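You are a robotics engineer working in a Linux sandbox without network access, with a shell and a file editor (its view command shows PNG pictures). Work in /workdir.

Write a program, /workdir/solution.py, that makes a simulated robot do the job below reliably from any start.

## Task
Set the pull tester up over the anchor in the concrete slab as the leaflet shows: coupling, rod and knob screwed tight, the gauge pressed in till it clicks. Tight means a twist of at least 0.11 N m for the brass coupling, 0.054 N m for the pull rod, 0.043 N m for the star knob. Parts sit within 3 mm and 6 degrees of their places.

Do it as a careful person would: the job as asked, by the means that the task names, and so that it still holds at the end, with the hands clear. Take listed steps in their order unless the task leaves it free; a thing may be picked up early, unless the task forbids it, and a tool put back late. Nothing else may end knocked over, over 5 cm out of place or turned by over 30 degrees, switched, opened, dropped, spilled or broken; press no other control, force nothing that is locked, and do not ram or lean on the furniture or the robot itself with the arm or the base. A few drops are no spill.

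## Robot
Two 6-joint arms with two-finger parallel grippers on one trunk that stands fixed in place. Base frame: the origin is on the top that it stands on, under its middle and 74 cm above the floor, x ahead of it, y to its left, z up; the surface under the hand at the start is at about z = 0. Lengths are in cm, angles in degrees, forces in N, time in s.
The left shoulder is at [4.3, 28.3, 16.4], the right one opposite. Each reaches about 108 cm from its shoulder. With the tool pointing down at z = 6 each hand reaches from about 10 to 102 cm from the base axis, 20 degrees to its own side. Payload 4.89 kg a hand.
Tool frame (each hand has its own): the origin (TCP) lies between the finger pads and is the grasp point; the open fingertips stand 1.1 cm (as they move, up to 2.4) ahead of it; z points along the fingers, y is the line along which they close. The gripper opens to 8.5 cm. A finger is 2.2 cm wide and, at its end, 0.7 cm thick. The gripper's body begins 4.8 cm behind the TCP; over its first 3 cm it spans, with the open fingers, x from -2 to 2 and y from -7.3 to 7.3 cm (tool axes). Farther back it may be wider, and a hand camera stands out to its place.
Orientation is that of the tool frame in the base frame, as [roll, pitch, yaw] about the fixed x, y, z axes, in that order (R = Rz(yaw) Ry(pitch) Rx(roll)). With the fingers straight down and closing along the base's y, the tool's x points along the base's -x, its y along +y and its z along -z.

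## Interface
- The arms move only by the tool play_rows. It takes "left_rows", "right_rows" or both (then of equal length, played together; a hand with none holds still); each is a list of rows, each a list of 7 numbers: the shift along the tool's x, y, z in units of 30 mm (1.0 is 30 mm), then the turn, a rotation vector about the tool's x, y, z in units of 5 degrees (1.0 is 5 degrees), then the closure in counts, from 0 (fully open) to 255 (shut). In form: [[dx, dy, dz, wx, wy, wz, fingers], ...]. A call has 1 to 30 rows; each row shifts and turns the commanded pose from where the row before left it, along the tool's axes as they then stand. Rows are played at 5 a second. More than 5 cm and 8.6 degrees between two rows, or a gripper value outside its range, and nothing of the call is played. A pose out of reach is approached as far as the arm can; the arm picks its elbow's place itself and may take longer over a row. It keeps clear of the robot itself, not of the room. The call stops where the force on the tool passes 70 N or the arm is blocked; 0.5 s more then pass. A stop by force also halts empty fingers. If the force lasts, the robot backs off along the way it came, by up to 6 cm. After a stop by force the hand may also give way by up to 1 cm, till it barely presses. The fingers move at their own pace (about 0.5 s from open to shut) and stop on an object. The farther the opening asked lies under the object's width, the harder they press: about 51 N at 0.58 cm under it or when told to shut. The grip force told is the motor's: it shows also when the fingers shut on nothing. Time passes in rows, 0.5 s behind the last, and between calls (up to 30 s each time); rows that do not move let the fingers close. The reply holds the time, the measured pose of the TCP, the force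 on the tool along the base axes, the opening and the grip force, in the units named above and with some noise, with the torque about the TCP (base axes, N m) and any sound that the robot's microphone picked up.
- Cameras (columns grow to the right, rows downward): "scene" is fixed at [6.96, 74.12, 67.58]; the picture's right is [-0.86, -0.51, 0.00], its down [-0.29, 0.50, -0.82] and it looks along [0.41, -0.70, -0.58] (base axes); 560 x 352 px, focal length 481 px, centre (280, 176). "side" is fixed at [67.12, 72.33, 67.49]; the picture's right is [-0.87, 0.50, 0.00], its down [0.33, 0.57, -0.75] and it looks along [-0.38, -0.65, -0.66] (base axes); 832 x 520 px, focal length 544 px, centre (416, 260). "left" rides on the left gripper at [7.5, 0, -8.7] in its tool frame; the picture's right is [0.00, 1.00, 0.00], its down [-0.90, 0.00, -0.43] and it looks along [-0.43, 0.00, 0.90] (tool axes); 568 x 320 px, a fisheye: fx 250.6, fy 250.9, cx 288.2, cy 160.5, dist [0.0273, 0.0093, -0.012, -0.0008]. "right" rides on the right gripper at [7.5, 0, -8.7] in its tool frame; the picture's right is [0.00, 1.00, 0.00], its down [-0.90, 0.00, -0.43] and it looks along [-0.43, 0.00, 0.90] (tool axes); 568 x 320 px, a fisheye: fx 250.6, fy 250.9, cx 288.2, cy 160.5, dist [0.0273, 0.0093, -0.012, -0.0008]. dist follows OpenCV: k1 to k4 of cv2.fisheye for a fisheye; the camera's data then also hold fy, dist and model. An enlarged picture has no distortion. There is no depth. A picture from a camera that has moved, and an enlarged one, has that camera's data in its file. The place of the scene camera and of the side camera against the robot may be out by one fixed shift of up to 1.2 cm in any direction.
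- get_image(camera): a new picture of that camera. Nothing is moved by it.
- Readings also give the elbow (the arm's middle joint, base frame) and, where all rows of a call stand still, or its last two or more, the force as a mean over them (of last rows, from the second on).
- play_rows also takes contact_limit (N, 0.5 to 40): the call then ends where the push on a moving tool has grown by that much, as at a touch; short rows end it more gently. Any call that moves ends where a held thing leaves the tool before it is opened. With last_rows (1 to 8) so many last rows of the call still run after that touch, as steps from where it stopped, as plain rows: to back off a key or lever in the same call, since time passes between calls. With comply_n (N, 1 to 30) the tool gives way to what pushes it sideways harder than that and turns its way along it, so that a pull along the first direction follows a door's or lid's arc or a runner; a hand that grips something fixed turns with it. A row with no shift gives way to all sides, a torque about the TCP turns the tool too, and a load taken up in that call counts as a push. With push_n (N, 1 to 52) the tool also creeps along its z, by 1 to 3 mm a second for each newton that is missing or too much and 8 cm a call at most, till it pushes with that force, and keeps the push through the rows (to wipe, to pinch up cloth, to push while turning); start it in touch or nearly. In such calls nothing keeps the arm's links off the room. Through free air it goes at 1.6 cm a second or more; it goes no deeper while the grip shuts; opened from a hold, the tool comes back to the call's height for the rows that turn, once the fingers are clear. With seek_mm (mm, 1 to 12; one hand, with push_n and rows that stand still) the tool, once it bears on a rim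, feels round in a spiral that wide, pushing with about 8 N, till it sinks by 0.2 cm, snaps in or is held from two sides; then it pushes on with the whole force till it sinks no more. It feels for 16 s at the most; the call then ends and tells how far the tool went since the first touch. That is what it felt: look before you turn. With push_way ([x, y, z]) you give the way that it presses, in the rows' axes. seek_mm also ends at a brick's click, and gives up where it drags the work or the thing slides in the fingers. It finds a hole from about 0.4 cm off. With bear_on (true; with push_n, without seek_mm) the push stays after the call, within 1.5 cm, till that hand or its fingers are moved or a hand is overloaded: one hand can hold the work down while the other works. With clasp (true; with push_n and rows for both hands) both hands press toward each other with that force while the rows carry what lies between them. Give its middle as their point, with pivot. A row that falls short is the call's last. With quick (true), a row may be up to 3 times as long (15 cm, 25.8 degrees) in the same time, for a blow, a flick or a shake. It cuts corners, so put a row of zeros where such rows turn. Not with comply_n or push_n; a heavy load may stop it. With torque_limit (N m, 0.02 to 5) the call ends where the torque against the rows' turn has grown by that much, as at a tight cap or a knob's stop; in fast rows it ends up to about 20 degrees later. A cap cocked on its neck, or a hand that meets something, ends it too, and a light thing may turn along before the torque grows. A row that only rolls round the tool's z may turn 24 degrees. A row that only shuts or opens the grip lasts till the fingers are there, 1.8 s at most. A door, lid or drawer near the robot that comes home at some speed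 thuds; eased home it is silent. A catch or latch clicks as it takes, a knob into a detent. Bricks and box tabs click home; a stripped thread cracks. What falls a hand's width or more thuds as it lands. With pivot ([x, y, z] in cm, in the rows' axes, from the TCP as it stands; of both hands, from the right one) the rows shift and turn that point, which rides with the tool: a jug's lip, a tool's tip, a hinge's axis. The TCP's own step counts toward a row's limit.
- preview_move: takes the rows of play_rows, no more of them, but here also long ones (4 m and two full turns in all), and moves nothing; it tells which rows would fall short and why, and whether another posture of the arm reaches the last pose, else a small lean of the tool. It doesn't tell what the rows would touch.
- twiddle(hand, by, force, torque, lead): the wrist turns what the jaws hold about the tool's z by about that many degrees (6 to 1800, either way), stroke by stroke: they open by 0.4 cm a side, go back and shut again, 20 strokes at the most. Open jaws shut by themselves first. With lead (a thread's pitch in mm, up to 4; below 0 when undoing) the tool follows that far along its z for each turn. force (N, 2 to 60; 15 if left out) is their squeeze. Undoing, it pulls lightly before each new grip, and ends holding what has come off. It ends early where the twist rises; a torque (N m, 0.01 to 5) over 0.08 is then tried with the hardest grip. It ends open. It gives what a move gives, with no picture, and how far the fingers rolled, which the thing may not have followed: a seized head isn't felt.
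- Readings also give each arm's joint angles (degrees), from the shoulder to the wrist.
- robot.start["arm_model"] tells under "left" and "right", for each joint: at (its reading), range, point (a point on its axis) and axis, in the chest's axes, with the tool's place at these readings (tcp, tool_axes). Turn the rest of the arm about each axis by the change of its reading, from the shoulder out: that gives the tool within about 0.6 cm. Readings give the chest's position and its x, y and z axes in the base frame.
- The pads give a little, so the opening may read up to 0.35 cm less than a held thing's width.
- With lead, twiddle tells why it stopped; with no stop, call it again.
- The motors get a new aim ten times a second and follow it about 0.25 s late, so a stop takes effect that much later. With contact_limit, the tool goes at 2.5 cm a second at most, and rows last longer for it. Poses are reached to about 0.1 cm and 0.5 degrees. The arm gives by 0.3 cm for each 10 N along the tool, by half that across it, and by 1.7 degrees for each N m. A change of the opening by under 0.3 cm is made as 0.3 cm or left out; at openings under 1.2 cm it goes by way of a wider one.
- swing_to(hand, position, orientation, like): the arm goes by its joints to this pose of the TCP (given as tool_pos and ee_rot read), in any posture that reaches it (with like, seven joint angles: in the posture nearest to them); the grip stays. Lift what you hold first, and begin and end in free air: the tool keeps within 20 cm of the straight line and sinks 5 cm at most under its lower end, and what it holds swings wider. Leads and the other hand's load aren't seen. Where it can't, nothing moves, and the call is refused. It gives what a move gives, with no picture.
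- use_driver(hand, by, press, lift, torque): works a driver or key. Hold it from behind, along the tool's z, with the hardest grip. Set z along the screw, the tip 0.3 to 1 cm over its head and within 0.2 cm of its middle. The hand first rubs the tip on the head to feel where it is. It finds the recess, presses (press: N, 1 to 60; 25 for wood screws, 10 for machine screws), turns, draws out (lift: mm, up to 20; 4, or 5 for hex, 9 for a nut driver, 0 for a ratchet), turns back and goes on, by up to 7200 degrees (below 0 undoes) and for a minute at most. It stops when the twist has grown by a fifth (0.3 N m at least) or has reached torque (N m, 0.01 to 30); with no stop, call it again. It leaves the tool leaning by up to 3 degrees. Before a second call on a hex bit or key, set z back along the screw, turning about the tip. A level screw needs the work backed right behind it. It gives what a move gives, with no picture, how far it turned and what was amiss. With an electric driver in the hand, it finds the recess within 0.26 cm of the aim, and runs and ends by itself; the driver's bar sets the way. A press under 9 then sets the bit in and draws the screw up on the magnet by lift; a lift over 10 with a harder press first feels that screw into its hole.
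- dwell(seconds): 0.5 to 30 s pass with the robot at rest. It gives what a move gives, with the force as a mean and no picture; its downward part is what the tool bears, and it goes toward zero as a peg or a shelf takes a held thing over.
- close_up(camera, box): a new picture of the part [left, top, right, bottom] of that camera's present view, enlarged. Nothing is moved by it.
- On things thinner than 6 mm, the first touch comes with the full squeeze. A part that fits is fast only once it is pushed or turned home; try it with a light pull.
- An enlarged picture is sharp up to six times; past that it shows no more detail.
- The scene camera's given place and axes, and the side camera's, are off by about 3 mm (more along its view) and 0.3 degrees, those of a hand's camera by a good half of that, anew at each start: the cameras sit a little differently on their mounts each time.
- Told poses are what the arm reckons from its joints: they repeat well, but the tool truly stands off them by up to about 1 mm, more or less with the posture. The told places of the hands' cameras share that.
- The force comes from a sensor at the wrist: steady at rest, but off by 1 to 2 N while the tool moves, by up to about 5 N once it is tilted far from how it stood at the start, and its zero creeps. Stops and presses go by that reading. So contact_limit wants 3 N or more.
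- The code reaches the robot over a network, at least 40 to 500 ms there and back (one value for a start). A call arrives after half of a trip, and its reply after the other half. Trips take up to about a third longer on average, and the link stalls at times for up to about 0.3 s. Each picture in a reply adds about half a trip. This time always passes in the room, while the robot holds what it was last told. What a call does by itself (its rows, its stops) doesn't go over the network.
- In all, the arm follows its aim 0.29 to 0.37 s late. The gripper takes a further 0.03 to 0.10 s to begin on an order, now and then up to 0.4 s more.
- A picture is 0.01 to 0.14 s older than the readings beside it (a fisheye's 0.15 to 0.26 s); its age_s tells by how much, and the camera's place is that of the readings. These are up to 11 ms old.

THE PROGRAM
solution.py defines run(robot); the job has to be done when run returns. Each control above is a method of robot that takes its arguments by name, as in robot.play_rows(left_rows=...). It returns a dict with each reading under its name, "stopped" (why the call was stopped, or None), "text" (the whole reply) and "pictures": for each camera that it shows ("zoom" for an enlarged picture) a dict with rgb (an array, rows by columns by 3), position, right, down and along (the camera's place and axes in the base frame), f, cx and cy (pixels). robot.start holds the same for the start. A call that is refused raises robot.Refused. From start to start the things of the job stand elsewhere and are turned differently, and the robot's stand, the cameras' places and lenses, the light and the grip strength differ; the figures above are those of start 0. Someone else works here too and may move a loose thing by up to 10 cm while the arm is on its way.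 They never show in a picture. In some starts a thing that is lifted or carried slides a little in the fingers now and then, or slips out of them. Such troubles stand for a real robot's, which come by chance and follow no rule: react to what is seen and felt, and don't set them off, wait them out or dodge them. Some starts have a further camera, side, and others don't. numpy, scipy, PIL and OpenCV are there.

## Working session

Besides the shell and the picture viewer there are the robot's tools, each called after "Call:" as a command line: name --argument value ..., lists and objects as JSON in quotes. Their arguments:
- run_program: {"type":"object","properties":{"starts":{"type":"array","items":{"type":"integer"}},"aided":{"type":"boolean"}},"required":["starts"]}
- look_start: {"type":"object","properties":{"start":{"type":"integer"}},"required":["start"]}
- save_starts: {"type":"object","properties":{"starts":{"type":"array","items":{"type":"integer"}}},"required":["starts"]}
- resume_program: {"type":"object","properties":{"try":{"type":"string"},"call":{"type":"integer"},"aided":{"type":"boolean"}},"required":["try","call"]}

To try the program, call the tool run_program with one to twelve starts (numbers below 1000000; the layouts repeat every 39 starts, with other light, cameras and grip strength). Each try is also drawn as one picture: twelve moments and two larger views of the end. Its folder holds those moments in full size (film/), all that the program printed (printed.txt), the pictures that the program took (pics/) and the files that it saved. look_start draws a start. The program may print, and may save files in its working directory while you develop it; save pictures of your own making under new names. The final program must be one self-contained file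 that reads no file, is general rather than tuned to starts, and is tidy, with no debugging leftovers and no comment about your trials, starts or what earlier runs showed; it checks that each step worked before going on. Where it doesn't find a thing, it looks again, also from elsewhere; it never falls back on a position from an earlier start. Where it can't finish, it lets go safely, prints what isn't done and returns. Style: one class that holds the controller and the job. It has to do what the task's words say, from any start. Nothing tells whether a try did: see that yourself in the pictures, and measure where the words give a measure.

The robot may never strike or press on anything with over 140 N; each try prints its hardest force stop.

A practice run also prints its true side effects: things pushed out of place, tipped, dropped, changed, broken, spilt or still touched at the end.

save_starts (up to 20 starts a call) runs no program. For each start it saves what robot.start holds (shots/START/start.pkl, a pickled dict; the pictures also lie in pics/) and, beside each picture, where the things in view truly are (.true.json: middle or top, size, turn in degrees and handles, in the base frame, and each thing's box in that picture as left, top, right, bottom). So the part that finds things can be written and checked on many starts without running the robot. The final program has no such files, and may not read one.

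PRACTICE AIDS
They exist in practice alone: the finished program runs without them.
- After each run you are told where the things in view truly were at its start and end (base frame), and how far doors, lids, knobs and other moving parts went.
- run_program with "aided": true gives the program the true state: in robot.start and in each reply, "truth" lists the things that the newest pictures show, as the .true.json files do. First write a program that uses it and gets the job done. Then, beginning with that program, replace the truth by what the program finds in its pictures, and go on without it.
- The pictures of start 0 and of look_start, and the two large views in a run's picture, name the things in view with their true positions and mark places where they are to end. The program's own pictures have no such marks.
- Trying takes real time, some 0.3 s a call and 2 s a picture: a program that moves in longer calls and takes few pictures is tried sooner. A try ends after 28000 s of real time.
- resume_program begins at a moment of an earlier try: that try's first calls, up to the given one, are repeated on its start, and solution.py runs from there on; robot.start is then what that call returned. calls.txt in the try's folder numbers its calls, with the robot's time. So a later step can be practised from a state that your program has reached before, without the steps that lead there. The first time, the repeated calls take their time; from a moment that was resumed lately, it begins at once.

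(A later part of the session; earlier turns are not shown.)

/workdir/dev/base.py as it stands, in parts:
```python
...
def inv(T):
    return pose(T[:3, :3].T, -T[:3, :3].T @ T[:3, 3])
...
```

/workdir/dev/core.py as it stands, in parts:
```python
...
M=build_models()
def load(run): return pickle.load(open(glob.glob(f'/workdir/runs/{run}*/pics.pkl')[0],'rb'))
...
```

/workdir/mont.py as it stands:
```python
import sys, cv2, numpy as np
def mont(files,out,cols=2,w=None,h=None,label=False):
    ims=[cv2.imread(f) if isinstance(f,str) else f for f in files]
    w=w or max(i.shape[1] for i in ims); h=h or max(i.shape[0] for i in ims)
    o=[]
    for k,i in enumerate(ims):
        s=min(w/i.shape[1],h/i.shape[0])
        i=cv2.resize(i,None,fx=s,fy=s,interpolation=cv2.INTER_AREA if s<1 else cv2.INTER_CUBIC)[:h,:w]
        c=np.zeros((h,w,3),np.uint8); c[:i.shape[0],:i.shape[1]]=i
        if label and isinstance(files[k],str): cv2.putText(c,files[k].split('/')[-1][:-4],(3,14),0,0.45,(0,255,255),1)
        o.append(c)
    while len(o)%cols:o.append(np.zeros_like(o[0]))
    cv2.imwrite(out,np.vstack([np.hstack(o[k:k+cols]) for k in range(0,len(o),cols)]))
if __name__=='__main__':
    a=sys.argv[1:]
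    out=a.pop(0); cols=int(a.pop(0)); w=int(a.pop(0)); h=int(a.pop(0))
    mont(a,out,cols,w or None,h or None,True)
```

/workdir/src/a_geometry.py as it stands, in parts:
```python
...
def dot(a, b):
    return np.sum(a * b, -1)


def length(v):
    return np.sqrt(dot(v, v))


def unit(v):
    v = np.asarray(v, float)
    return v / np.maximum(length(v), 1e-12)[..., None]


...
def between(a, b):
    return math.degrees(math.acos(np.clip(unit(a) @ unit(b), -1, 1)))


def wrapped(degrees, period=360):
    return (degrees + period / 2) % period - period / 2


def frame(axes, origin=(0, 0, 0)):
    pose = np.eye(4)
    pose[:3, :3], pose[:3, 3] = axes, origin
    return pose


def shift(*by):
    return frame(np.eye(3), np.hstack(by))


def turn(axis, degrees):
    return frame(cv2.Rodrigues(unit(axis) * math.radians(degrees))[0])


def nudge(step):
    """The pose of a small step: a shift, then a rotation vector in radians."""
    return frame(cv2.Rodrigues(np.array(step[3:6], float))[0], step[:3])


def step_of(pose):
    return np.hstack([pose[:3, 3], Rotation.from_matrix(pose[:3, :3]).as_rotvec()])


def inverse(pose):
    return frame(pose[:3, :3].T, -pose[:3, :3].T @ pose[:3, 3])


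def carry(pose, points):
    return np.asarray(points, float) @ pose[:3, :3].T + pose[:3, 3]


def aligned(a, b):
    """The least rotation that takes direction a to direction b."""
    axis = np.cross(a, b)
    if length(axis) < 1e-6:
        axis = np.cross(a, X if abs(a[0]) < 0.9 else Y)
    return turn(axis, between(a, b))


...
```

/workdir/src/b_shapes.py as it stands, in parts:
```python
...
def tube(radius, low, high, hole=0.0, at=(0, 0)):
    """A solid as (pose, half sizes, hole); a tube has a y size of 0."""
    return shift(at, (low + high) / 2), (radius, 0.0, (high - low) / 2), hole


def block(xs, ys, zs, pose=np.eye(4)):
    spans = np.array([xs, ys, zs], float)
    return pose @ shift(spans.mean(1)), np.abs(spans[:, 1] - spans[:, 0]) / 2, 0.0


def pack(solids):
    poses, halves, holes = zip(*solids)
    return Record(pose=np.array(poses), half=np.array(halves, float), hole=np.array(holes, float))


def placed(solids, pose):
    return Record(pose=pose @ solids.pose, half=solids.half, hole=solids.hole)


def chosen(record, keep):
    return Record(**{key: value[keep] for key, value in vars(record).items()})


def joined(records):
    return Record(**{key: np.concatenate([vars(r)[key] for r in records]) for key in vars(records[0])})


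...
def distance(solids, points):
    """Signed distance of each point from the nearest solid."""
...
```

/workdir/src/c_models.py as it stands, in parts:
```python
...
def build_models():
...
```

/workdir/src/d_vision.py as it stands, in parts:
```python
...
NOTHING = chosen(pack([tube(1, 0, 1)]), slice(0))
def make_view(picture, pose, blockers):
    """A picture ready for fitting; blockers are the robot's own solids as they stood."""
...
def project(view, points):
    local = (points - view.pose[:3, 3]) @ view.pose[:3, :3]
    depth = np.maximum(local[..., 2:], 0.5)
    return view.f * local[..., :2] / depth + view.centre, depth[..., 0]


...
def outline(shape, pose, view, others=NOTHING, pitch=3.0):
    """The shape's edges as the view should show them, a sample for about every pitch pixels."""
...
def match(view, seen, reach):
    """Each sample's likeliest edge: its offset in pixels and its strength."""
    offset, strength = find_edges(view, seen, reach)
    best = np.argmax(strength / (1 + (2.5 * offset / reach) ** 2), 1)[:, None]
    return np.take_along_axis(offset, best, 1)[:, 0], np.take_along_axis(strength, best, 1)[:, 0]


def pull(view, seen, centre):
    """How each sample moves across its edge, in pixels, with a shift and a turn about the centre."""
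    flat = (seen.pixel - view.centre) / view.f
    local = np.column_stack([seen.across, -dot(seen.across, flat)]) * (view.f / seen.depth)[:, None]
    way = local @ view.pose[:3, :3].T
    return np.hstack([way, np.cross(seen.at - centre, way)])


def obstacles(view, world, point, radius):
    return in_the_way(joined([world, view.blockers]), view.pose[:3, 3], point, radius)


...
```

```bash
cd /workdir; cat dev/grid.py dev/show.py; cat solution.py | head -60; python3 - <<'E'
import pickle
s=pickle.load(open('/workdir/shots/3/start.pkl','rb'))
print(s.keys())
print(open('/workdir/shots/3/pics/000_scene.true.json').read()[:700])
E
```

```text
# rectify a picture onto a plane of the holder's tool frame, with a cm grid
import sys,pickle,cv2,numpy as np
sys.path.insert(0,'/workdir'); 
from mont import mont
from base import *
def proj(p,P):
    d=P-p['position']; z=d@p['along']
    return np.stack([p['f']*(d@p['right'])/z+p['cx'],p['f']*(d@p['down'])/z+p['cy']],-1)
def rect(p,o,u,v,ur,vr,s,step=1,gain=1.0):
    U,V=np.meshgrid(np.arange(ur[0],ur[1],1/s),np.arange(vr[0],vr[1],1/s))
    m=proj(p,o+U[...,None]*u+V[...,None]*v).astype(np.float32)-0.5
    im=cv2.remap(p['rgb'][:,:,::-1],m[...,0],m[...,1],cv2.INTER_CUBIC)
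    im=np.ascontiguousarray((255*(im/255.)**gain).astype(np.uint8)); ov=im.copy()
    for a in np.arange(np.ceil(ur[0]/step)*step,ur[1],step):
        x=int(round((a-ur[0])*s)); cv2.line(ov,(x,0),(x,9999),(0,255,0),1); cv2.putText(im,f'{a:g}',(x+2,10),0,0.35,(0,255,255))
    for a in np.arange(np.ceil(vr[0]/step)*step,vr[1],step):
        y=int(round((a-vr[0])*s)); cv2.line(ov,(0,y),(9999,y),(0,255,0),1); cv2.putText(im,f'{a:g}',(0,y-2),0,0.35,(0,255,255))
    return cv2.addWeighted(im,0.8,ov,0.2,0)
if __name__=='__main__':
    P=pickle.load(open('/workdir/runs/006_start3/pics.pkl','rb'))
    print([(i,p['tag']) for i,p in enumerate(P)])
    ims=[]
    for i in (0,1,2,3,5): T=P[i]['other']; ims.append(rect(P[i],T[:3,3],T[:3,1],T[:3,2],(-9,9),(-14,4),32,gain=0.5))
    T=P[4]['other']; ims.append(rect(P[4],T[:3,3],T[:3,0],T[:3,2],(-6,12),(-16,3),32,gain=0.5))
    mont(ims,'/workdir/v/a.png',3)
    mont([p['rgb'][:,:,::-1] for p in P[6:]],'/workdir/v/b.png',6,320,320)
import sys,pickle,cv2,glob
sys.path.insert(0,'/workdir')
from mont import mont
run=sys.argv[1]; P=pickle.load(open(glob.glob(f'/workdir/runs/{run}*/**/pics.pkl',recursive=True)[0],'rb'))
cols=int(sys.argv[2]); sz=int(sys.argv[3]); idx=[int(a) for a in sys.argv[4:]] or range(len(P))
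ims=[]
for i in idx:
    im=P[i]['rgb'][:,:,::-1].copy(); cv2.putText(im,f"{i} {P[i].get('tag','')}",(4,22),0,0.7,(0,255,255),2); ims.append(im)
mont(ims,'/workdir/v/a.png',cols,sz,sz)
import math, pickle
import cv2
import numpy as np
from scipy.spatial.transform import Rotation

UP = np.array([0.0, 0.0, 1.0])
def unit(v):
    v = np.asarray(v, float)
    return v / np.maximum(np.linalg.norm(v, axis=-1, keepdims=True), 1e-12)
def turn(axis, degrees):
    return Rotation.from_rotvec(unit(axis) * math.radians(degrees)).as_matrix()
def pose(R=None, p=(0, 0, 0)):
    T = np.eye(4)
    if R is not None: T[:3, :3] = R
    T[:3, 3] = p
    return T
def inv(T):
    return pose(T[:3, :3].T, -T[:3, :3].T @ T[:3, 3])
def carry(T, P):
    return np.asarray(P) @ T[:3, :3].T + T[:3, 3]
CAM = pose(np.array([[0,1,0],[-0.903,0,-0.4297],[-0.4297,0,0.903]]).T, (7.5,0,-8.7))
def cam_at(target, dist, azim, slant):
    """camera looks at target, heading azim, slant from the vertical"""
    h = np.array([math.cos(math.radians(azim)), math.sin(math.radians(azim)), 0])
    s = math.radians(slant)
    along = h*math.sin(s) - UP*math.cos(s)
    down = h*math.cos(s) + UP*math.sin(s)
    return pose(np.array([np.cross(down, along), down, along]).T, np.asarray(target) - dist*along)

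class Dev:
    def __init__(s, robot):
        s.robot=robot; s.r=robot.start; s.grip={'left':0,'right':0}; s.pics=[]
    def tool(s,h):
        return pose(Rotation.from_euler('xyz', s.r[h+'_ee_rot'], degrees=True).as_matrix(), s.r[h+'_tool_pos'])
    def line(s,h,T,still=2,step=4.5,**kw):
        A=s.tool(h); rv=Rotation.from_matrix(A[:3,:3].T@T[:3,:3]).as_rotvec(); d=T[:3,3]-A[:3,3]
        n=max(1,int(math.ceil(max(np.linalg.norm(d)/step, np.degrees(np.linalg.norm(rv))/8))))
        rows=[]
        for k in range(n):
            R=A[:3,:3]@Rotation.from_rotvec(rv*k/n).as_matrix()
            rows.append([float(x) for x in list(R.T@d/n/3)+list(np.degrees(rv)/n/5)]+[s.grip[h]])
        rows+= [[0]*6+[s.grip[h]]]*still
        for k in range(0,len(rows),30):
            s.r=s.robot.play_rows(**{h+'_rows':rows[k:k+30]},**kw)
            if s.r['stopped']: print('stopped',s.r['stopped']); break
        return s.r
    def zoom(s,h,half=None,box=None,tag=''):
        if box is None: box=[288-half,160-half,288+half,160+half]
        p=s.robot.close_up(camera=h,box=[int(b) for b in box])['pictures']['zoom']
        p['tool']=s.tool(h); p['hand']=h; p['tag']=tag; s.pics.append(p); return p
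    def save(s): pickle.dump(s.pics,open('pics.pkl','wb'))

MIRROR = {'right': np.eye(4), 'left': np.diag([1.0, -1.0, 1.0, 1.0])}
ROOT = np.array([6.0, -42.0, 16.4])
UPPER, FORE, ASIDE, WRIST, REACH = 42.5, 39.2, 13.4, 10.0, 24.2
LIMITS = np.array([[-166, -91, 8, -62, 15, -171], [166, 108, 160, 269, 165, 171]], float)
def forward(hand, q):
    a = np.radians(np.atleast_2d(q)).T[:, :, None]
    out = np.cos(a[0]) * [1, 0, 0] + np.sin(a[0]) * [0, 1, 0]
    side = np.cross(UP, out)
dict_keys(['stopped', 'text', 'time', 'left_tool_pos', 'left_ee_rot', 'left_force', 'left_torque', 'left_width', 'left_grip_force', 'left_joint angles', 'left_elbow', 'right_tool_pos', 'right_ee_rot', 'right_force', 'right_torque', 'right_width', 'right_grip_force', 'right_joint angles', 'right_elbow', 'chest position', 'chest axes', 'pictures', 'arm_model'])
{"time_s": 0.0, "things": [{"name": "tester leg", "centre": [19.3, 19.2, 3.2], "size": [1.8, 1.8, 6.4], "yaw": 59.0, "tilt": 0, "foot_top_z": [0.0, 6.4], "box": [345, 210, 355, 227]}, {"name": "tester leg", "centre": [46.1, 25.7, 3.2], "size": [1.8, 1.8, 6.4], "yaw": -128.0, "tilt": 0, "foot_top_z": [0.0, 6.4], "box": [242, 217, 250, 234]}, {"name": "tester leg", "centre": [46.5, 13.1, 3.2], "size": [1.8, 1.8, 6.4], "yaw": -9.0, "tilt": 0, "foot_top_z": [0.0, 6.4], "box": [250, 179, 258, 196]}, {"name": "tester bridge", "centre": [25.0, 38.9, 2.5], "size": [11.7, 10.4, 2.2], "yaw": -116.0, "tilt": 0, "foot_top_z": [1.4, 3.6], "box": [303, 273, 352, 320]}, {"name": "load cell", "centre": [22.
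```

```bash
cd /workdir; cat > src/e_arms.py <<'E'


# -------------------------------------------------------------------------------------------- arms

HANDS = ('right', 'left')
OTHER = dict(zip(HANDS, HANDS[::-1]))
MIRROR = {'right': np.eye(4), 'left': np.diag([1.0, -1.0, 1.0, 1.0])}
ROOT = np.array([6.0, -42.0, 16.4])
UPPER, FORE, ASIDE, WRIST, REACH = 42.5, 39.2, 13.4, 10.0, 24.2
LIMITS = np.array([[-160, -88, 12, -60, 18, -168], [160, 105, 157, 265, 162, 168]], float)
LINK_RADII = (6.5, 5.6, 6.4, 4.6, 4.6, 4.6, 4.5)
LINK_BALLS = (4, 9, 4, 10, 4, 4, 4)
CAMERA = frame(np.array([[0, 1, 0], [-0.903, 0, -0.43], [-0.43, 0, 0.903]]).T, (7.5, 0, -8.7))
DOWN = turn(Y, 180)
OPEN = 8.5


def forward(hand, joints):
    """The tool's poses, and the two ends of each link, for rows of joint angles."""
    a = np.radians(np.atleast_2d(joints)).T[:, :, None]
    out = np.cos(a[0]) * X + np.sin(a[0]) * Y
    side = np.cross(Z, out)
    pitch = a[1] + a[2] - a[3] + np.pi / 2
    upper, fore, link, square = (np.sin(t) * out + np.cos(t) * Z for t in (a[1], a[1] + a[2], pitch, pitch + np.pi / 2))
    z = square * np.sin(a[4]) + side * np.cos(a[4])
    x = -link * np.cos(a[5]) - np.cross(z, link) * np.sin(a[5])
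    elbow = ROOT + UPPER * upper
    first = elbow + FORE * fore
    second = first + ASIDE * side
    third = second + WRIST * link
    tools = np.tile(np.eye(4), (len(z), 1, 1))
    tools[:, :3] = np.stack([x, np.cross(z, x), z, third + REACH * z], -1)
    links = np.array([(ROOT + 0 * side, ROOT + 15.5 * side), (ROOT + 13.8 * side, elbow + 13.8 * side),
                      (elbow + 15.5 * side, elbow - side), (elbow + 0.7 * side, first + 0.7 * side),
                      (first - 1.5 * side, second), (second - 1.5 * link, third), (third - 1.5 * z, third + 8 * z)])
    return MIRROR[hand] @ tools @ MIRROR[hand], links.transpose(2, 0, 1, 3) @ MIRROR[hand][:3, :3]


def solve(hand, tools):
    """Joint angles for each tool pose, with the elbow up; NaN where there are none."""
    tools = MIRROR[hand] @ np.reshape(tools, (-1, 4, 4)) @ MIRROR[hand]
    x, z = tools[:, :3, 0], tools[:, :3, 2]
    wrist = tools[:, :3, 3] - REACH * z - ROOT
    with np.errstate(invalid='ignore', divide='ignore'):
        swing = np.arctan2(wrist[:, 1], wrist[:, 0]) - np.arcsin(ASIDE / np.hypot(wrist[:, 0], wrist[:, 1]))
        out = np.cos(swing)[:, None] * X + np.sin(swing)[:, None] * Y
        pitch = np.arctan2(dot(z, out), z[:, 2]) % (2 * np.pi) - np.pi / 2
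        link = np.sin(pitch)[:, None] * out + np.cos(pitch)[:, None] * Z
        r, h = dot(wrist, out) - WRIST * np.sin(pitch), wrist[:, 2] - WRIST * np.cos(pitch)
        elbow = np.arccos((r * r + h * h - UPPER ** 2 - FORE ** 2) / (2 * UPPER * FORE))
        lift = np.arctan2(r, h) - np.arctan2(FORE * np.sin(elbow), UPPER + FORE * np.cos(elbow))
        joints = np.degrees(np.stack([swing, lift, elbow, lift + elbow + np.pi / 2 - pitch,
                                      np.arccos(dot(z, np.cross(Z, out))),
                                      np.arctan2(-dot(x, np.cross(z, link)), -dot(x, link))], -1))
    joints[:, 0] = wrapped(joints[:, 0])
    joints[~np.all((joints >= LIMITS[0]) & (joints <= LIMITS[1]), 1)] = np.nan
    return joints


def fingertip(width):
    """How far the fingertips stand ahead of the TCP at this opening."""
    return min(2.35, math.sqrt(5.7 ** 2 - (width / 2 - 0.5) ** 2) - 3.24)


def finger_solids(width):
    half, tip = width / 2, fingertip(width)
    spans = [(1.1, (half, half + 0.7), (tip - 3.75, tip)), (0.75, (half + 0.7, half + 1.35), (tip - 4.4, tip - 0.65)),
             (1.9, (half + 0.2, half + 1.5), (tip - 5.0, tip - 3.7)), (1.35, (half + 1.5, half + 3.25), (tip - 5.6, tip - 4.3)),
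             (2.0, (2.2, max(half + 3.25, 6.8)), (-9.2, tip - 5.6))]
    return [block((-x, x), side * np.array(ys), zs) for x, ys, zs in spans for side in (1, -1)] + [
        block((-1.9, 1.9), (-2.2, 2.2), (-9.2, -4.85))]


def hand_solids(width):
    return finger_solids(width) + [tube(3.8, -15, -8.6), block((-5.5, -3), (-1.7, 1.7), (-12.2, -8.3)),
                                   block((3.5, 9.9), (-1.3, 1.3), (-11.8, -8.0))]


def skin(solids):
    """Points that cover the surfaces of the solids, closer on the thin ones."""
    points = []
    for pose, half, hole in solids:
        box = np.array([half[0], half[1] or half[0], half[2]])
        spacing = np.clip(1.3 * box.min(), 0.55, 1.6)
        grid = np.stack(np.meshgrid(*(np.linspace(-1, 1, math.ceil(2 * h / spacing) + 1) for h in box)), -1).reshape(-1, 3)
        grid = grid[np.abs(grid).max(1) > 0.999]
        if not half[1]:
            grid[:, :2] = unit(grid[:, :2]) * np.abs(grid[:, :2]).max(1, keepdims=True)
            grid = grid[length(grid[:, :2]) * box[0] >= hole]
        points.append(carry(pose, grid * box))
    return np.vstack(points)


@functools.lru_cache
def hand_skin(tenths):
    return skin(hand_solids(tenths / 10))


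def rod_between(start, end, radius):
    pose = shift((start + end) / 2) @ aligned(Z, end - start)
    return pose, (radius, 0.0, length(end - start) / 2 + 0.7 * radius), 0.0


def link_solids(hand, joints):
    return pack([rod_between(*ends, radius) for ends, radius in zip(forward(hand, joints)[1][0], LINK_RADII)])


def link_balls(links):
    """Centres (row, ball, xyz) and radii of balls that fill the links."""
    centres = [links[:, i, :1] + np.linspace(0, 1, n)[:, None] * (links[:, i, 1:] - links[:, i, :1])
               for i, n in enumerate(LINK_BALLS)]
    return np.concatenate(centres, 1), np.repeat(LINK_RADII, LINK_BALLS)


def gaps(bodies, points, radii=0.0, horizon=3.0):
    """For each row of points, the least gap to any of the bodies, up to the horizon."""
    flat, radii = points.reshape(-1, 3), np.broadcast_to(radii, points.shape[:-1]).ravel()
    least, pad = np.full(len(flat), horizon), horizon + radii.max()
    for solids in bodies:
        extent = (np.abs(solids.pose[:, :3, :3]) @ np.where(solids.half > 0, solids.half, solids.half[:, :1])[..., None])[..., 0]
        low, high = (solids.pose[:, :3, 3] - extent).min(0) - pad, (solids.pose[:, :3, 3] + extent).max(0) + pad
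        near = np.nonzero((flat[:, 2] < high[2]) & (flat[:, 0] > low[0]) & (flat[:, 0] < high[0])
                          & (flat[:, 1] > low[1]) & (flat[:, 1] < high[1]))[0]
        least[near] = np.minimum(least[near], distance(solids, flat[near]) - radii[near])
    return least.reshape(len(points), -1).min(1)


def spread(poses, points):
    """The points as each of the poses carries them."""
    return points @ poses[:, :3, :3].transpose(0, 2, 1) + poses[:, None, :3, 3]


def line(start, end, step=4.0):
    """Poses from start (left out) to end, a row apart."""
    way = step_of(inverse(start) @ end)
    count = max(1, math.ceil(max(length(way[:3]) / step, math.degrees(length(way[3:])) / (2 * step))))
    return np.array([start @ nudge(way * (i + 1) / count) for i in range(count)])


def sweep(hand, corners):
    """Joint angles along straight lines through the corners (the first left out), a row apart."""
    rows = []
    for start, end in zip(corners, corners[1:]):
        tools = forward(hand, np.linspace(start, end, 21))[0]
        steps = np.linalg.inv(tools[:-1]) @ tools[1:]
        turns = np.degrees(Rotation.from_matrix(steps[:, :3, :3]).magnitude())
        effort = np.cumsum(np.hstack([0, np.maximum(length(steps[:, :3, 3]) / 4.4, turns / 7.8)
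                                      .clip(np.abs(end - start).max() / 200 + 1e-6)]))
        shares = np.interp(np.linspace(0, effort[-1], math.ceil(effort[-1]) + 1)[1:], effort, np.linspace(0, 1, 21))
        rows.append(start + shares[:, None] * (end - start))
    return np.vstack(rows)


FIXTURES = [pack([tube(7.7, 0, 10.5, 0, ROOT[:2] * (1, side)), tube(6.3, 10, 23.5, 0, ROOT[:2] * (1, side))]) for side in (1, -1)] + [
    pack([tube(5.3, 0, 8.2), block((-12, 6.8), (-2.8, 2.8), (7.8, 11.7))]),
    pack([rod_between(np.array(a, float), np.array(b, float), 2.6)
          for a, b in (((0, 0, 11), (-19, 0, 75)), ((-19, 0, 75), (0, 0, 105)))])]
E
sed -i 's/^import math$/import functools\nimport math/' src/a_geometry.py
python3 - <<'E'
import sys; sys.path.insert(0,'/workdir/dev')
exec(open('/workdir/dev/core.py').read())
print(len(hand_skin(85)))
s=pickle.load(open('/workdir/shots/3/start.pkl','rb'))
for h in HANDS:
    q=np.delete(s[h+'_joint angles'],2); T,L=forward(h,q); print(T[0],s[h+'_tool_pos'],solve(h,T),q); 
t=time.time(); r=sweep('right',[q,q+[50,10,-20,10,0,100]]); print(len(r),time.time()-t)
T,L=forward('right',r); t=time.time(); print(gaps(FIXTURES+[M['slab'].solids],spread(T,hand_skin(85))),time.time()-t)
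# candle poses
for q in ([0,-20,70,50,90,0],[20,-25,95,70,90,20]): T,L=forward('right',q); print(T[0,:3,3],T[0,:3,2],L[0,:,0])
E
```

```text
1002
[[ -1.     -0.      0.     46.321]
 [  0.      1.      0.002 -31.621]
 [ -0.      0.002  -1.     32.397]
 [  0.      0.      0.      1.   ]] [46.32, -31.63, 32.43] [[ -4.4 -13.3 105.   91.7  89.9  -4.4]] [ -4.4 -13.3 105.   91.7  89.9  -4.4]
[[-1.    -0.002  0.    54.367]
 [-0.002  1.    -0.    13.697]
 [-0.    -0.    -1.    29.84 ]
 [ 0.     0.     0.     1.   ]] [54.39, 13.72, 29.8] [[16.5  7.4 89.2 96.6 90.  16.6]] [16.5  7.4 89.2 96.6 90.  16.6]
13 0.000888824462890625
[3. 3. 3. 3. 3. 3. 3. 3. 3. 3. 3. 3. 3.] 0.0008327960968017578
[ 31.493 -28.6    57.334] [ 0.  0. -1.] [[  6.    -42.     16.4  ]
 [  6.    -28.2    16.4  ]
 [ -8.536 -26.5    56.337]
 [ -8.536 -41.3    56.337]
 [ 21.493 -43.5    81.534]
 [ 19.993 -28.6    81.534]
 [ 31.493 -28.6    83.034]]
[ 28.55  -19.532  44.125] [ 0.  0. -1.] [[  6.    -42.     16.4  ]
 [  1.28  -29.032  16.4  ]
 [-16.179 -33.578  54.918]
 [-11.117 -47.485  54.918]
 [ 24.249 -36.954  68.325]
 [ 17.744 -23.466  68.325]
 [ 28.55  -19.532  69.825]]
```

```bash
cd /workdir; cat > src/m_motion.py <<'E'


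# --------------------------------------------------------------------------------------------- job

PARKS = [(swing, lift, lift + 90 + bend, 90 + 2 * lift + bend, 90, 0) for swing in (0, 30, -25, 60, 90)
         for lift, bend in ((-20, 0), (-5, -40))]
ROOMY = 2.0


class PullTesterJob:
    def __init__(self, robot):
        self.robot, self.state = robot, robot.start
        self.shapes = build_models()
        self.random = np.random.default_rng(0)
        self.things = []
        self.closure = dict.fromkeys(HANDS, 0)
        self.load = dict.fromkeys(HANDS)
        self.mount = dict.fromkeys(HANDS, np.eye(4))
        self.room = np.array([[-28.0, -54.0, 0.0], [62.0, 72.0, 130.0]])

    # ------------------------------------------------------------------------------------ readings

    def tool(self, hand):
        axes = Rotation.from_euler('xyz', self.state[hand + '_ee_rot'], degrees=True).as_matrix()
        return frame(axes, self.state[hand + '_tool_pos'])

    def joints(self, hand):
        return np.delete(np.array(self.state[hand + '_joint angles'], float), 2)

    def width(self, hand):
        return float(np.clip(self.state[hand + '_width'], 0, OPEN))

    def force(self, hand):
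        return np.array(self.state.get(hand + '_mean force', self.state[hand + '_force']), float)

    # ----------------------------------------------------------------------------------- clearance

    def bodies(self, without=()):
        apart = [id(thing) for thing in (*without, *self.load.values())]
        return [placed(thing.shape.solids, thing.pose) for thing in self.things if id(thing) not in apart]

    def arm_bodies(self, hand, joints=None):
        joints = self.joints(hand) if joints is None else joints
        tool, load = forward(hand, joints)[0][0], self.load[hand]
        return [link_solids(hand, joints), placed(pack(hand_solids(self.width(hand))), tool)] + (
            [placed(load.shape.solids, tool @ load.grip)] if load else [])

    def hand_points(self, hand):
        points, load = hand_skin(round(10 * self.width(hand))), self.load[hand]
        return np.vstack([points, carry(load.grip, load.shape.hull)]) if load else points

    def room_gaps(self, points, radii=0.0):
        return (np.minimum(points - self.room[0], self.room[1] - points).min(-1) - radii).min(1)

    def hand_gaps(self, tools, points, without=(), horizon=3.0):
        points = spread(tools, points)
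        return np.minimum(gaps(self.bodies(without) + FIXTURES, points, 0.0, horizon), self.room_gaps(points))

    def link_gaps(self, hand, joints):
        """What the links keep from the things, the room and their own arm, beyond the least they need."""
        tools, links = forward(hand, joints)
        balls, radii = link_balls(links)
        fixtures = [solids for index, solids in enumerate(FIXTURES) if index != HANDS.index(hand)]
        around = np.minimum(gaps(self.bodies() + fixtures, balls[:, 3:], radii[3:], 4.0),
                            self.room_gaps(balls[:, 3:], radii[3:]))
        grip = spread(tools, np.array([[7.5, 0, -10], [0, 0, -1], [0, 3.5, -6], [0, -3.5, -6]]))
        own = length(grip[:, :, None] - balls[:, None, :27]) - radii[:27] - np.array([2.5, 4, 4, 4])[:, None]
        folded = length(balls[:, 27:, None] - balls[:, None, :13]) - radii[27:, None] - radii[:13]
        return np.minimum(around - 0.5, np.minimum(own.min((1, 2)), folded.min((1, 2)) + 1.0) + 1.0)

    def arms_gaps(self, hand, joints, other=None):
        """What this arm keeps from the other, beyond the least it needs."""
        tools, links = forward(hand, joints)
        bodies = self.arm_bodies(OTHER[hand], other)
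        return np.minimum(gaps(bodies, *link_balls(links), 12.0),
                          gaps(bodies, spread(tools, self.hand_points(hand)[::4]), 0.0, 12.0)) - 1.5

    def clearance(self, hand, joints, alone=False):
        least = np.minimum(self.link_gaps(hand, joints), self.hand_gaps(forward(hand, joints)[0], self.hand_points(hand)))
        return least if alone else np.minimum(least, self.arms_gaps(hand, joints))

    # -------------------------------------------------------------------------------------- motion

    def play(self, hand, poses, still=2, **options):
        """Plays a row to each pose and then the still rows; returns why it stopped early, if it did."""
        poses, rows = [self.tool(hand), *poses], []
        for before, after in zip(poses, poses[1:]):
            step = step_of(inverse(before) @ after)
            rows.append([*(step[:3] / 3).tolist(), *(np.degrees(step[3:]) / 5).tolist(), self.closure[hand]])
        rows += [[0] * 6 + [self.closure[hand]]] * still
        for first in range(0, len(rows), 30):
            self.state = self.robot.play_rows(**{hand + '_rows': rows[first:first + 30]}, **options)
            if self.state['stopped']:
                return self.state['stopped']
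        return None

    def glide(self, hand, pose, step=3.0, **options):
        return self.play(hand, line(self.tool(hand), pose, step), **options)

    def set_fingers(self, hand, width):
        self.closure[hand] = int(np.clip(round(255 * (1 - (width - 0.05) / OPEN)), 0, 255))
        self.play(hand, [], 2)
        return self.width(hand)

    def route(self, hand, goal):
        """Rows of joint angles that lead clear of everything to the goal, or None."""
        start = self.joints(hand)
        ends = forward(hand, [start, goal])[0]
        needs = np.minimum(self.clearance(hand, [start, goal]), ROOMY) - 0.2

        def clear(a, b):
            rows = np.linspace(a, b, 2 * len(sweep(hand, [a, b])) + 1)
            away = length(forward(hand, rows)[0][:, None, :3, 3] - ends[:, :3, 3])
            need = np.minimum((needs + 0.1 * away).min(1), ROOMY - 0.2)
            return all(np.all(self.clearance(hand, rows[i::3]) >= need[i::3]) for i in range(min(3, len(rows))))

        if clear(start, goal):
            return sweep(hand, [start, goal])
        rises = [shift(0, 0, rise) @ ends for rise in (6, 12, 20, 28)]
        ways = [list(solve(hand, pair)[keep]) for pair in rises for keep in ([0], [1], [0, 1])]
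        for attempt in range(150):
            lifted = solve(hand, rises[self.random.integers(4)])
            middle = (start + goal) / 2 + self.random.normal(size=6) * (25, 20, 25, 25, 10, 25) - (0, 15, 0, 15, 0, 0)
            ways.append([[middle], [lifted[0], middle], [middle, lifted[1]], [lifted[0], middle, lifted[1]]][attempt % 4])
        for vias in ways:
            corners = [start, *vias, goal]
            if (np.all((vias >= LIMITS[0]) & (vias <= LIMITS[1])) and self.clearance(hand, vias).min() >= needs.min()
                    and all(clear(a, b) for a, b in zip(corners, corners[1:]))):
                return sweep(hand, corners)
        return None

    def follow(self, hand, rows):
        tools = forward(hand, rows)[0]
        stopped = self.play(hand, tools)
        miss = step_of(inverse(tools[-1]) @ self.tool(hand))
        if stopped or length(miss[:3]) > 0.6 or length(miss[3:]) > 0.04:
            raise RuntimeError(f'the {hand} arm did not get where it was sent')

    def make_way(self, hand, needed):
        """Parks the other arm where it leaves this one room for the needed joint angles."""
        other = OTHER[hand]
        if self.arms_gaps(hand, needed).min() > 7:
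            return
        parks = [park for park in np.array(PARKS, float) if self.clearance(other, park, alone=True)[0] > 1]
        room = [min(self.arms_gaps(hand, needed, park).min(), 9) for park in parks]
        for index in np.argsort(np.negative(room), kind='stable'):
            if room[index] <= self.arms_gaps(hand, needed).min() + 1:
                break
            rows = self.route(other, parks[index]) if self.clearance(other, parks[index])[0] > 1 else None
            if rows is not None:
                self.follow(other, rows)
                break

    def travel(self, hand, pose, then=()):
        """Takes the tool to the pose; then names further poses that the other arm must leave room for."""
        goal = solve(hand, pose)[0]
        needed = np.vstack([np.linspace(self.joints(hand), goal, 6), solve(hand, then)])
        if np.isnan(needed).any():
            raise RuntimeError(f'a place is out of the {hand} arm\'s reach')
        self.make_way(hand, needed)
        rows = self.route(hand, goal) if self.clearance(hand, goal)[0] > 0 else None
        if rows is None:
            raise RuntimeError(f'the {hand} arm has no free way')
        self.follow(hand, rows)

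    # ------------------------------------------------------------------------------------- looking

    def blockers(self, hand):
        """The robot's solids that may stand in the view of this hand's camera."""
        return joined([placed(pack(finger_solids(self.width(hand) - 0.1)), self.tool(hand)), *FIXTURES,
                       chosen(link_solids(hand, self.joints(hand)), slice(4)), *self.arm_bodies(OTHER[hand])])

    def snap(self, hand, point, radius):
        """An enlarged picture, by this hand's camera, of what lies within the radius of the point."""
        lens = self.robot.start['pictures'][hand]
        local = carry(inverse(self.tool(hand) @ CAMERA), point)
        middle = unit(local[:2]) * math.radians(between(local, Z)) * lens['f'] + (lens['cx'], lens['cy'])
        half = np.clip(lens['f'] * math.atan2(radius, length(local)), 47, 150)
        middle = np.clip(middle, half, np.array(lens['rgb'].shape[1::-1]) - half)
        box = np.round(np.hstack([middle - half, middle + half])).astype(int).tolist()
        picture = self.robot.close_up(camera=hand, box=box)['pictures']['zoom']
        told = frame(np.array([picture['right'], picture['down'], picture['along']], float).T, picture['position'])
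        view = make_view(picture, told @ self.mount[hand], self.blockers(hand))
        view.hand, view.told, view.tool = hand, told, self.tool(hand)
        return view
E
cat >> src/d_vision.py <<'E'


def gaze(eye, point, facing):
    """The tool pose whose camera sees the point from the eye, clear above the fingers, which lie toward facing."""
    along = unit(point - eye)
    right = unit(np.cross(facing, along))
    return frame(np.array([right, np.cross(along, right), along]).T, eye) @ turn(X, -13) @ inverse(CAMERA)
E
cat > build.sh <<'E'
#!/bin/bash
cat /workdir/src/[a-z]_*.py > /workdir/dev/job.py
E
chmod +x build.sh; ./build.sh
cat > dev/core.py <<'E'
import glob,pickle,sys,time,os,json
sys.path.insert(0,'/workdir'); sys.path.insert(0,'/workdir/dev')
from job import *
from mont import mont
np.set_printoptions(precision=3,suppress=True,linewidth=160)
M=build_models()
def load(run): return pickle.load(open(glob.glob(f'/workdir/runs/{run}*/pics.pkl')[0],'rb'))
def told(p): return frame(np.array([p['right'],p['down'],p['along']]).T,p['position'])
def V(p): return make_view(p,told(p),NOTHING)
def slim(v): return dict({k:x for k,x in vars(v).items() if k not in('light','channels')})
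def fat(d):
    v=make_view(dict(rgb=d['rgb'],f=d['f'],cx=d['centre'][0]+.5,cy=d['centre'][1]+.5),d['pose'],d['blockers'])
    for k in d:
        if k not in vars(v): setattr(v,k,d[k])
    return v
def draw(view,items,world=NOTHING,crop=None,size=600,gain=1.0):
    """items: (shape,pose)"""
    lo,hi=np.zeros(2),view.size.astype(float)
    if crop is not None:
        c,d=project(view,np.asarray(crop[0],float)); r=crop[1]*view.f/d; lo,hi=c-r,c+r
    s=size/(hi-lo).max()
    A=np.array([[s,0,-lo[0]*s],[0,s,-lo[1]*s]])
    im=cv2.warpAffine(np.ascontiguousarray(view.rgb[:,:,::-1]),A,(size,size),flags=cv2.INTER_CUBIC)
    if gain!=1: im=(255*(im/255.)**gain).astype(np.uint8)
    for sh,T in items:
        o=outline(sh,T,view,obstacles(view,world,carry(T,sh.middle),sh.radius),max(0.5,3/s))
        for u in (o.pixel-lo)*s: cv2.circle(im,(int(round(u[0]*16)),int(round(u[1]*16))),12,(0,255,0),-1,cv2.LINE_AA,4)
    return im
FLAT=np.eye(6)[:,[0,1,5]]
def rings(shape,pairs,centres=((0,0),),reach=0.12,first=1.0,top=16):
    """per-ring residuals: dr,dz"""
    G={}
    for T,v in pairs:
        pix=v.f/length(carry(T,shape.middle)-v.pose[:3,3])
        o=outline(shape,T,v,NOTHING,1.5)
        if not len(o.at): continue
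        gap,st=match(v,o,max(2,reach*pix)); J=pull(v,o,T[:3,3])[:,:3]@T[:3,:3]/pix
        L=carry(inverse(T),o.at); C=np.array(centres,float)
        for l,j,g,s in zip(L,J,gap/pix,st):
            ci=int(np.argmin(length(C-l[:2])-np.where(np.arange(len(C))==0,first,0)))
            d=l[:2]-C[ci]; r=np.hypot(*d)
            G.setdefault((min(ci,1),round(float(r)+0.002,2),round(float(l[2]),2)),[]).append((j[:2]@d/max(r,1e-6),j[2],g,s))
    for k in sorted(sorted(G,key=lambda k:-len(G[k]))[:top]):
        a=np.array(G[k])
        if len(a)<25: continue
        x=np.zeros(2)
        for it in range(8):
            w=a[:,3]/(1+((a[:,2]-a[:,:2]@x)/0.03)**2)
            x=np.linalg.solve((a[:,:2].T*w)@a[:,:2]+0.3*np.eye(2),(a[:,:2].T*w)@a[:,2])
        print(k,len(a),'-> r %.3f z %.3f'%(k[1]+x[0],k[2]+x[1]),'strength %.2f inl %.2f'%(a[:,3].mean(),np.mean((np.abs(a[:,2]-a[:,:2]@x)<0.03)&(a[:,3]>0))))
E
python3 - <<'E'
import sys; sys.path.insert(0,'/workdir/dev')
from core import *
s=pickle.load(open('/workdir/shots/3/start.pkl','rb'))
J=PullTesterJob(Record(start=s))
for p in PARKS: print(p,forward('right',p)[0][0,:3,3],forward('right',p)[0][0,:3,2],J.clearance('right',np.array(p,float),True))
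for x,tx in ((10,8),(25,25),(39,45)):
  for y in (-46,-28,-10,8,26,44):
    T=gaze(np.array([x,y,46.]),np.array([tx,y,0.]),X)
    print(x,y,T[:3,3],[(h,J.clearance(h,solve(h,T),True).round(1)) for h in HANDS if not np.isnan(solve(h,T)).any()])
E
```

```text
(0, -20, 70, 50, 90, 0) [ 31.493 -28.6    57.334] [ 0.  0. -1.] [3.]
(0, -5, 45, 40, 90, 0) [ 37.493 -28.6    64.567] [ 0.  0. -1.] [3.]
(30, -20, 70, 50, 90, 0) [ 21.378 -17.649  57.334] [ 0.  0. -1.] [-3.034]
(30, -5, 45, 40, 90, 0) [ 26.574 -14.649  64.567] [ 0.  0. -1.] [2.382]
(-25, -20, 70, 50, 90, 0) [ 34.768 -40.629  57.334] [ 0.  0. -1.] [-1.007]
(-25, -5, 45, 40, 90, 0) [ 40.206 -43.165  64.567] [ 0.  0. -1.] [-3.543]
(60, -20, 70, 50, 90, 0) [  7.142 -13.222  57.334] [ 0.  0. -1.] [-7.988]
(60, -5, 45, 40, 90, 0) [10.142 -8.026 64.567] [ 0.  0. -1.] [1.392]
(90, -20, 70, 50, 90, 0) [ -7.4   -16.507  57.334] [-0.  0. -1.] [-9.436]
(90, -5, 45, 40, 90, 0) [ -7.4   -10.507  64.567] [-0.  0. -1.] [1.396]
10 -46 [ 15.002 -46.     35.658] [('right', array([-0.5]))]
10 -28 [ 15.002 -28.     35.658] [('right', array([-3.5])), ('left', array([3.]))]
10 -10 [ 15.002 -10.     35.658] [('right', array([-6.3])), ('left', array([3.]))]
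10 8 [15.002  8.    35.658] [('right', array([3.])), ('left', array([3.]))]
10 26 [15.002 26.    35.658] [('right', array([3.])), ('left', array([-3.7]))]
10 44 [15.002 44.    35.658] [('left', array([-0.7]))]
25 -46 [ 30.447 -46.     35.885] [('right', array([-3.9]))]
25 -28 [ 30.447 -28.     35.885] [('right', array([3.])), ('left', array([3.]))]
25 -10 [ 30.447 -10.     35.885] [('right', array([0.6])), ('left', array([3.]))]
25 8 [30.447  8.    35.885] [('right', array([3.])), ('left', array([3.]))]
25 26 [30.447 26.    35.885] [('right', array([3.])), ('left', array([3.]))]
25 44 [30.447 44.    35.885] [('left', array([3.]))]
39 -46 [ 45.709 -46.     36.674] [('right', array([-6.6]))]
39 -28 [ 45.709 -28.     36.674] [('right', array([3.]))]
39 -10 [ 45.709 -10.     36.674] [('right', array([3.])), ('left', array([3.]))]
39 8 [45.709  8.    36.674] [('right', array([3.])), ('left', array([3.]))]
39 26 [45.709 26.    36.674] [('left', array([3.]))]
39 44 [45.709 44.    36.674] [('left', array([3.]))]
```

```bash
cd /workdir; python3 mont.py v/a.png 2 760 470 shots/18/pics/000_scene.png shots/18/pics/000_side.png shots/18/pics/000_right.png shots/15/pics/000_side.png shots/14/pics/000_scene.png shots/16/pics/000_side.png
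```

```text
(no output)
```

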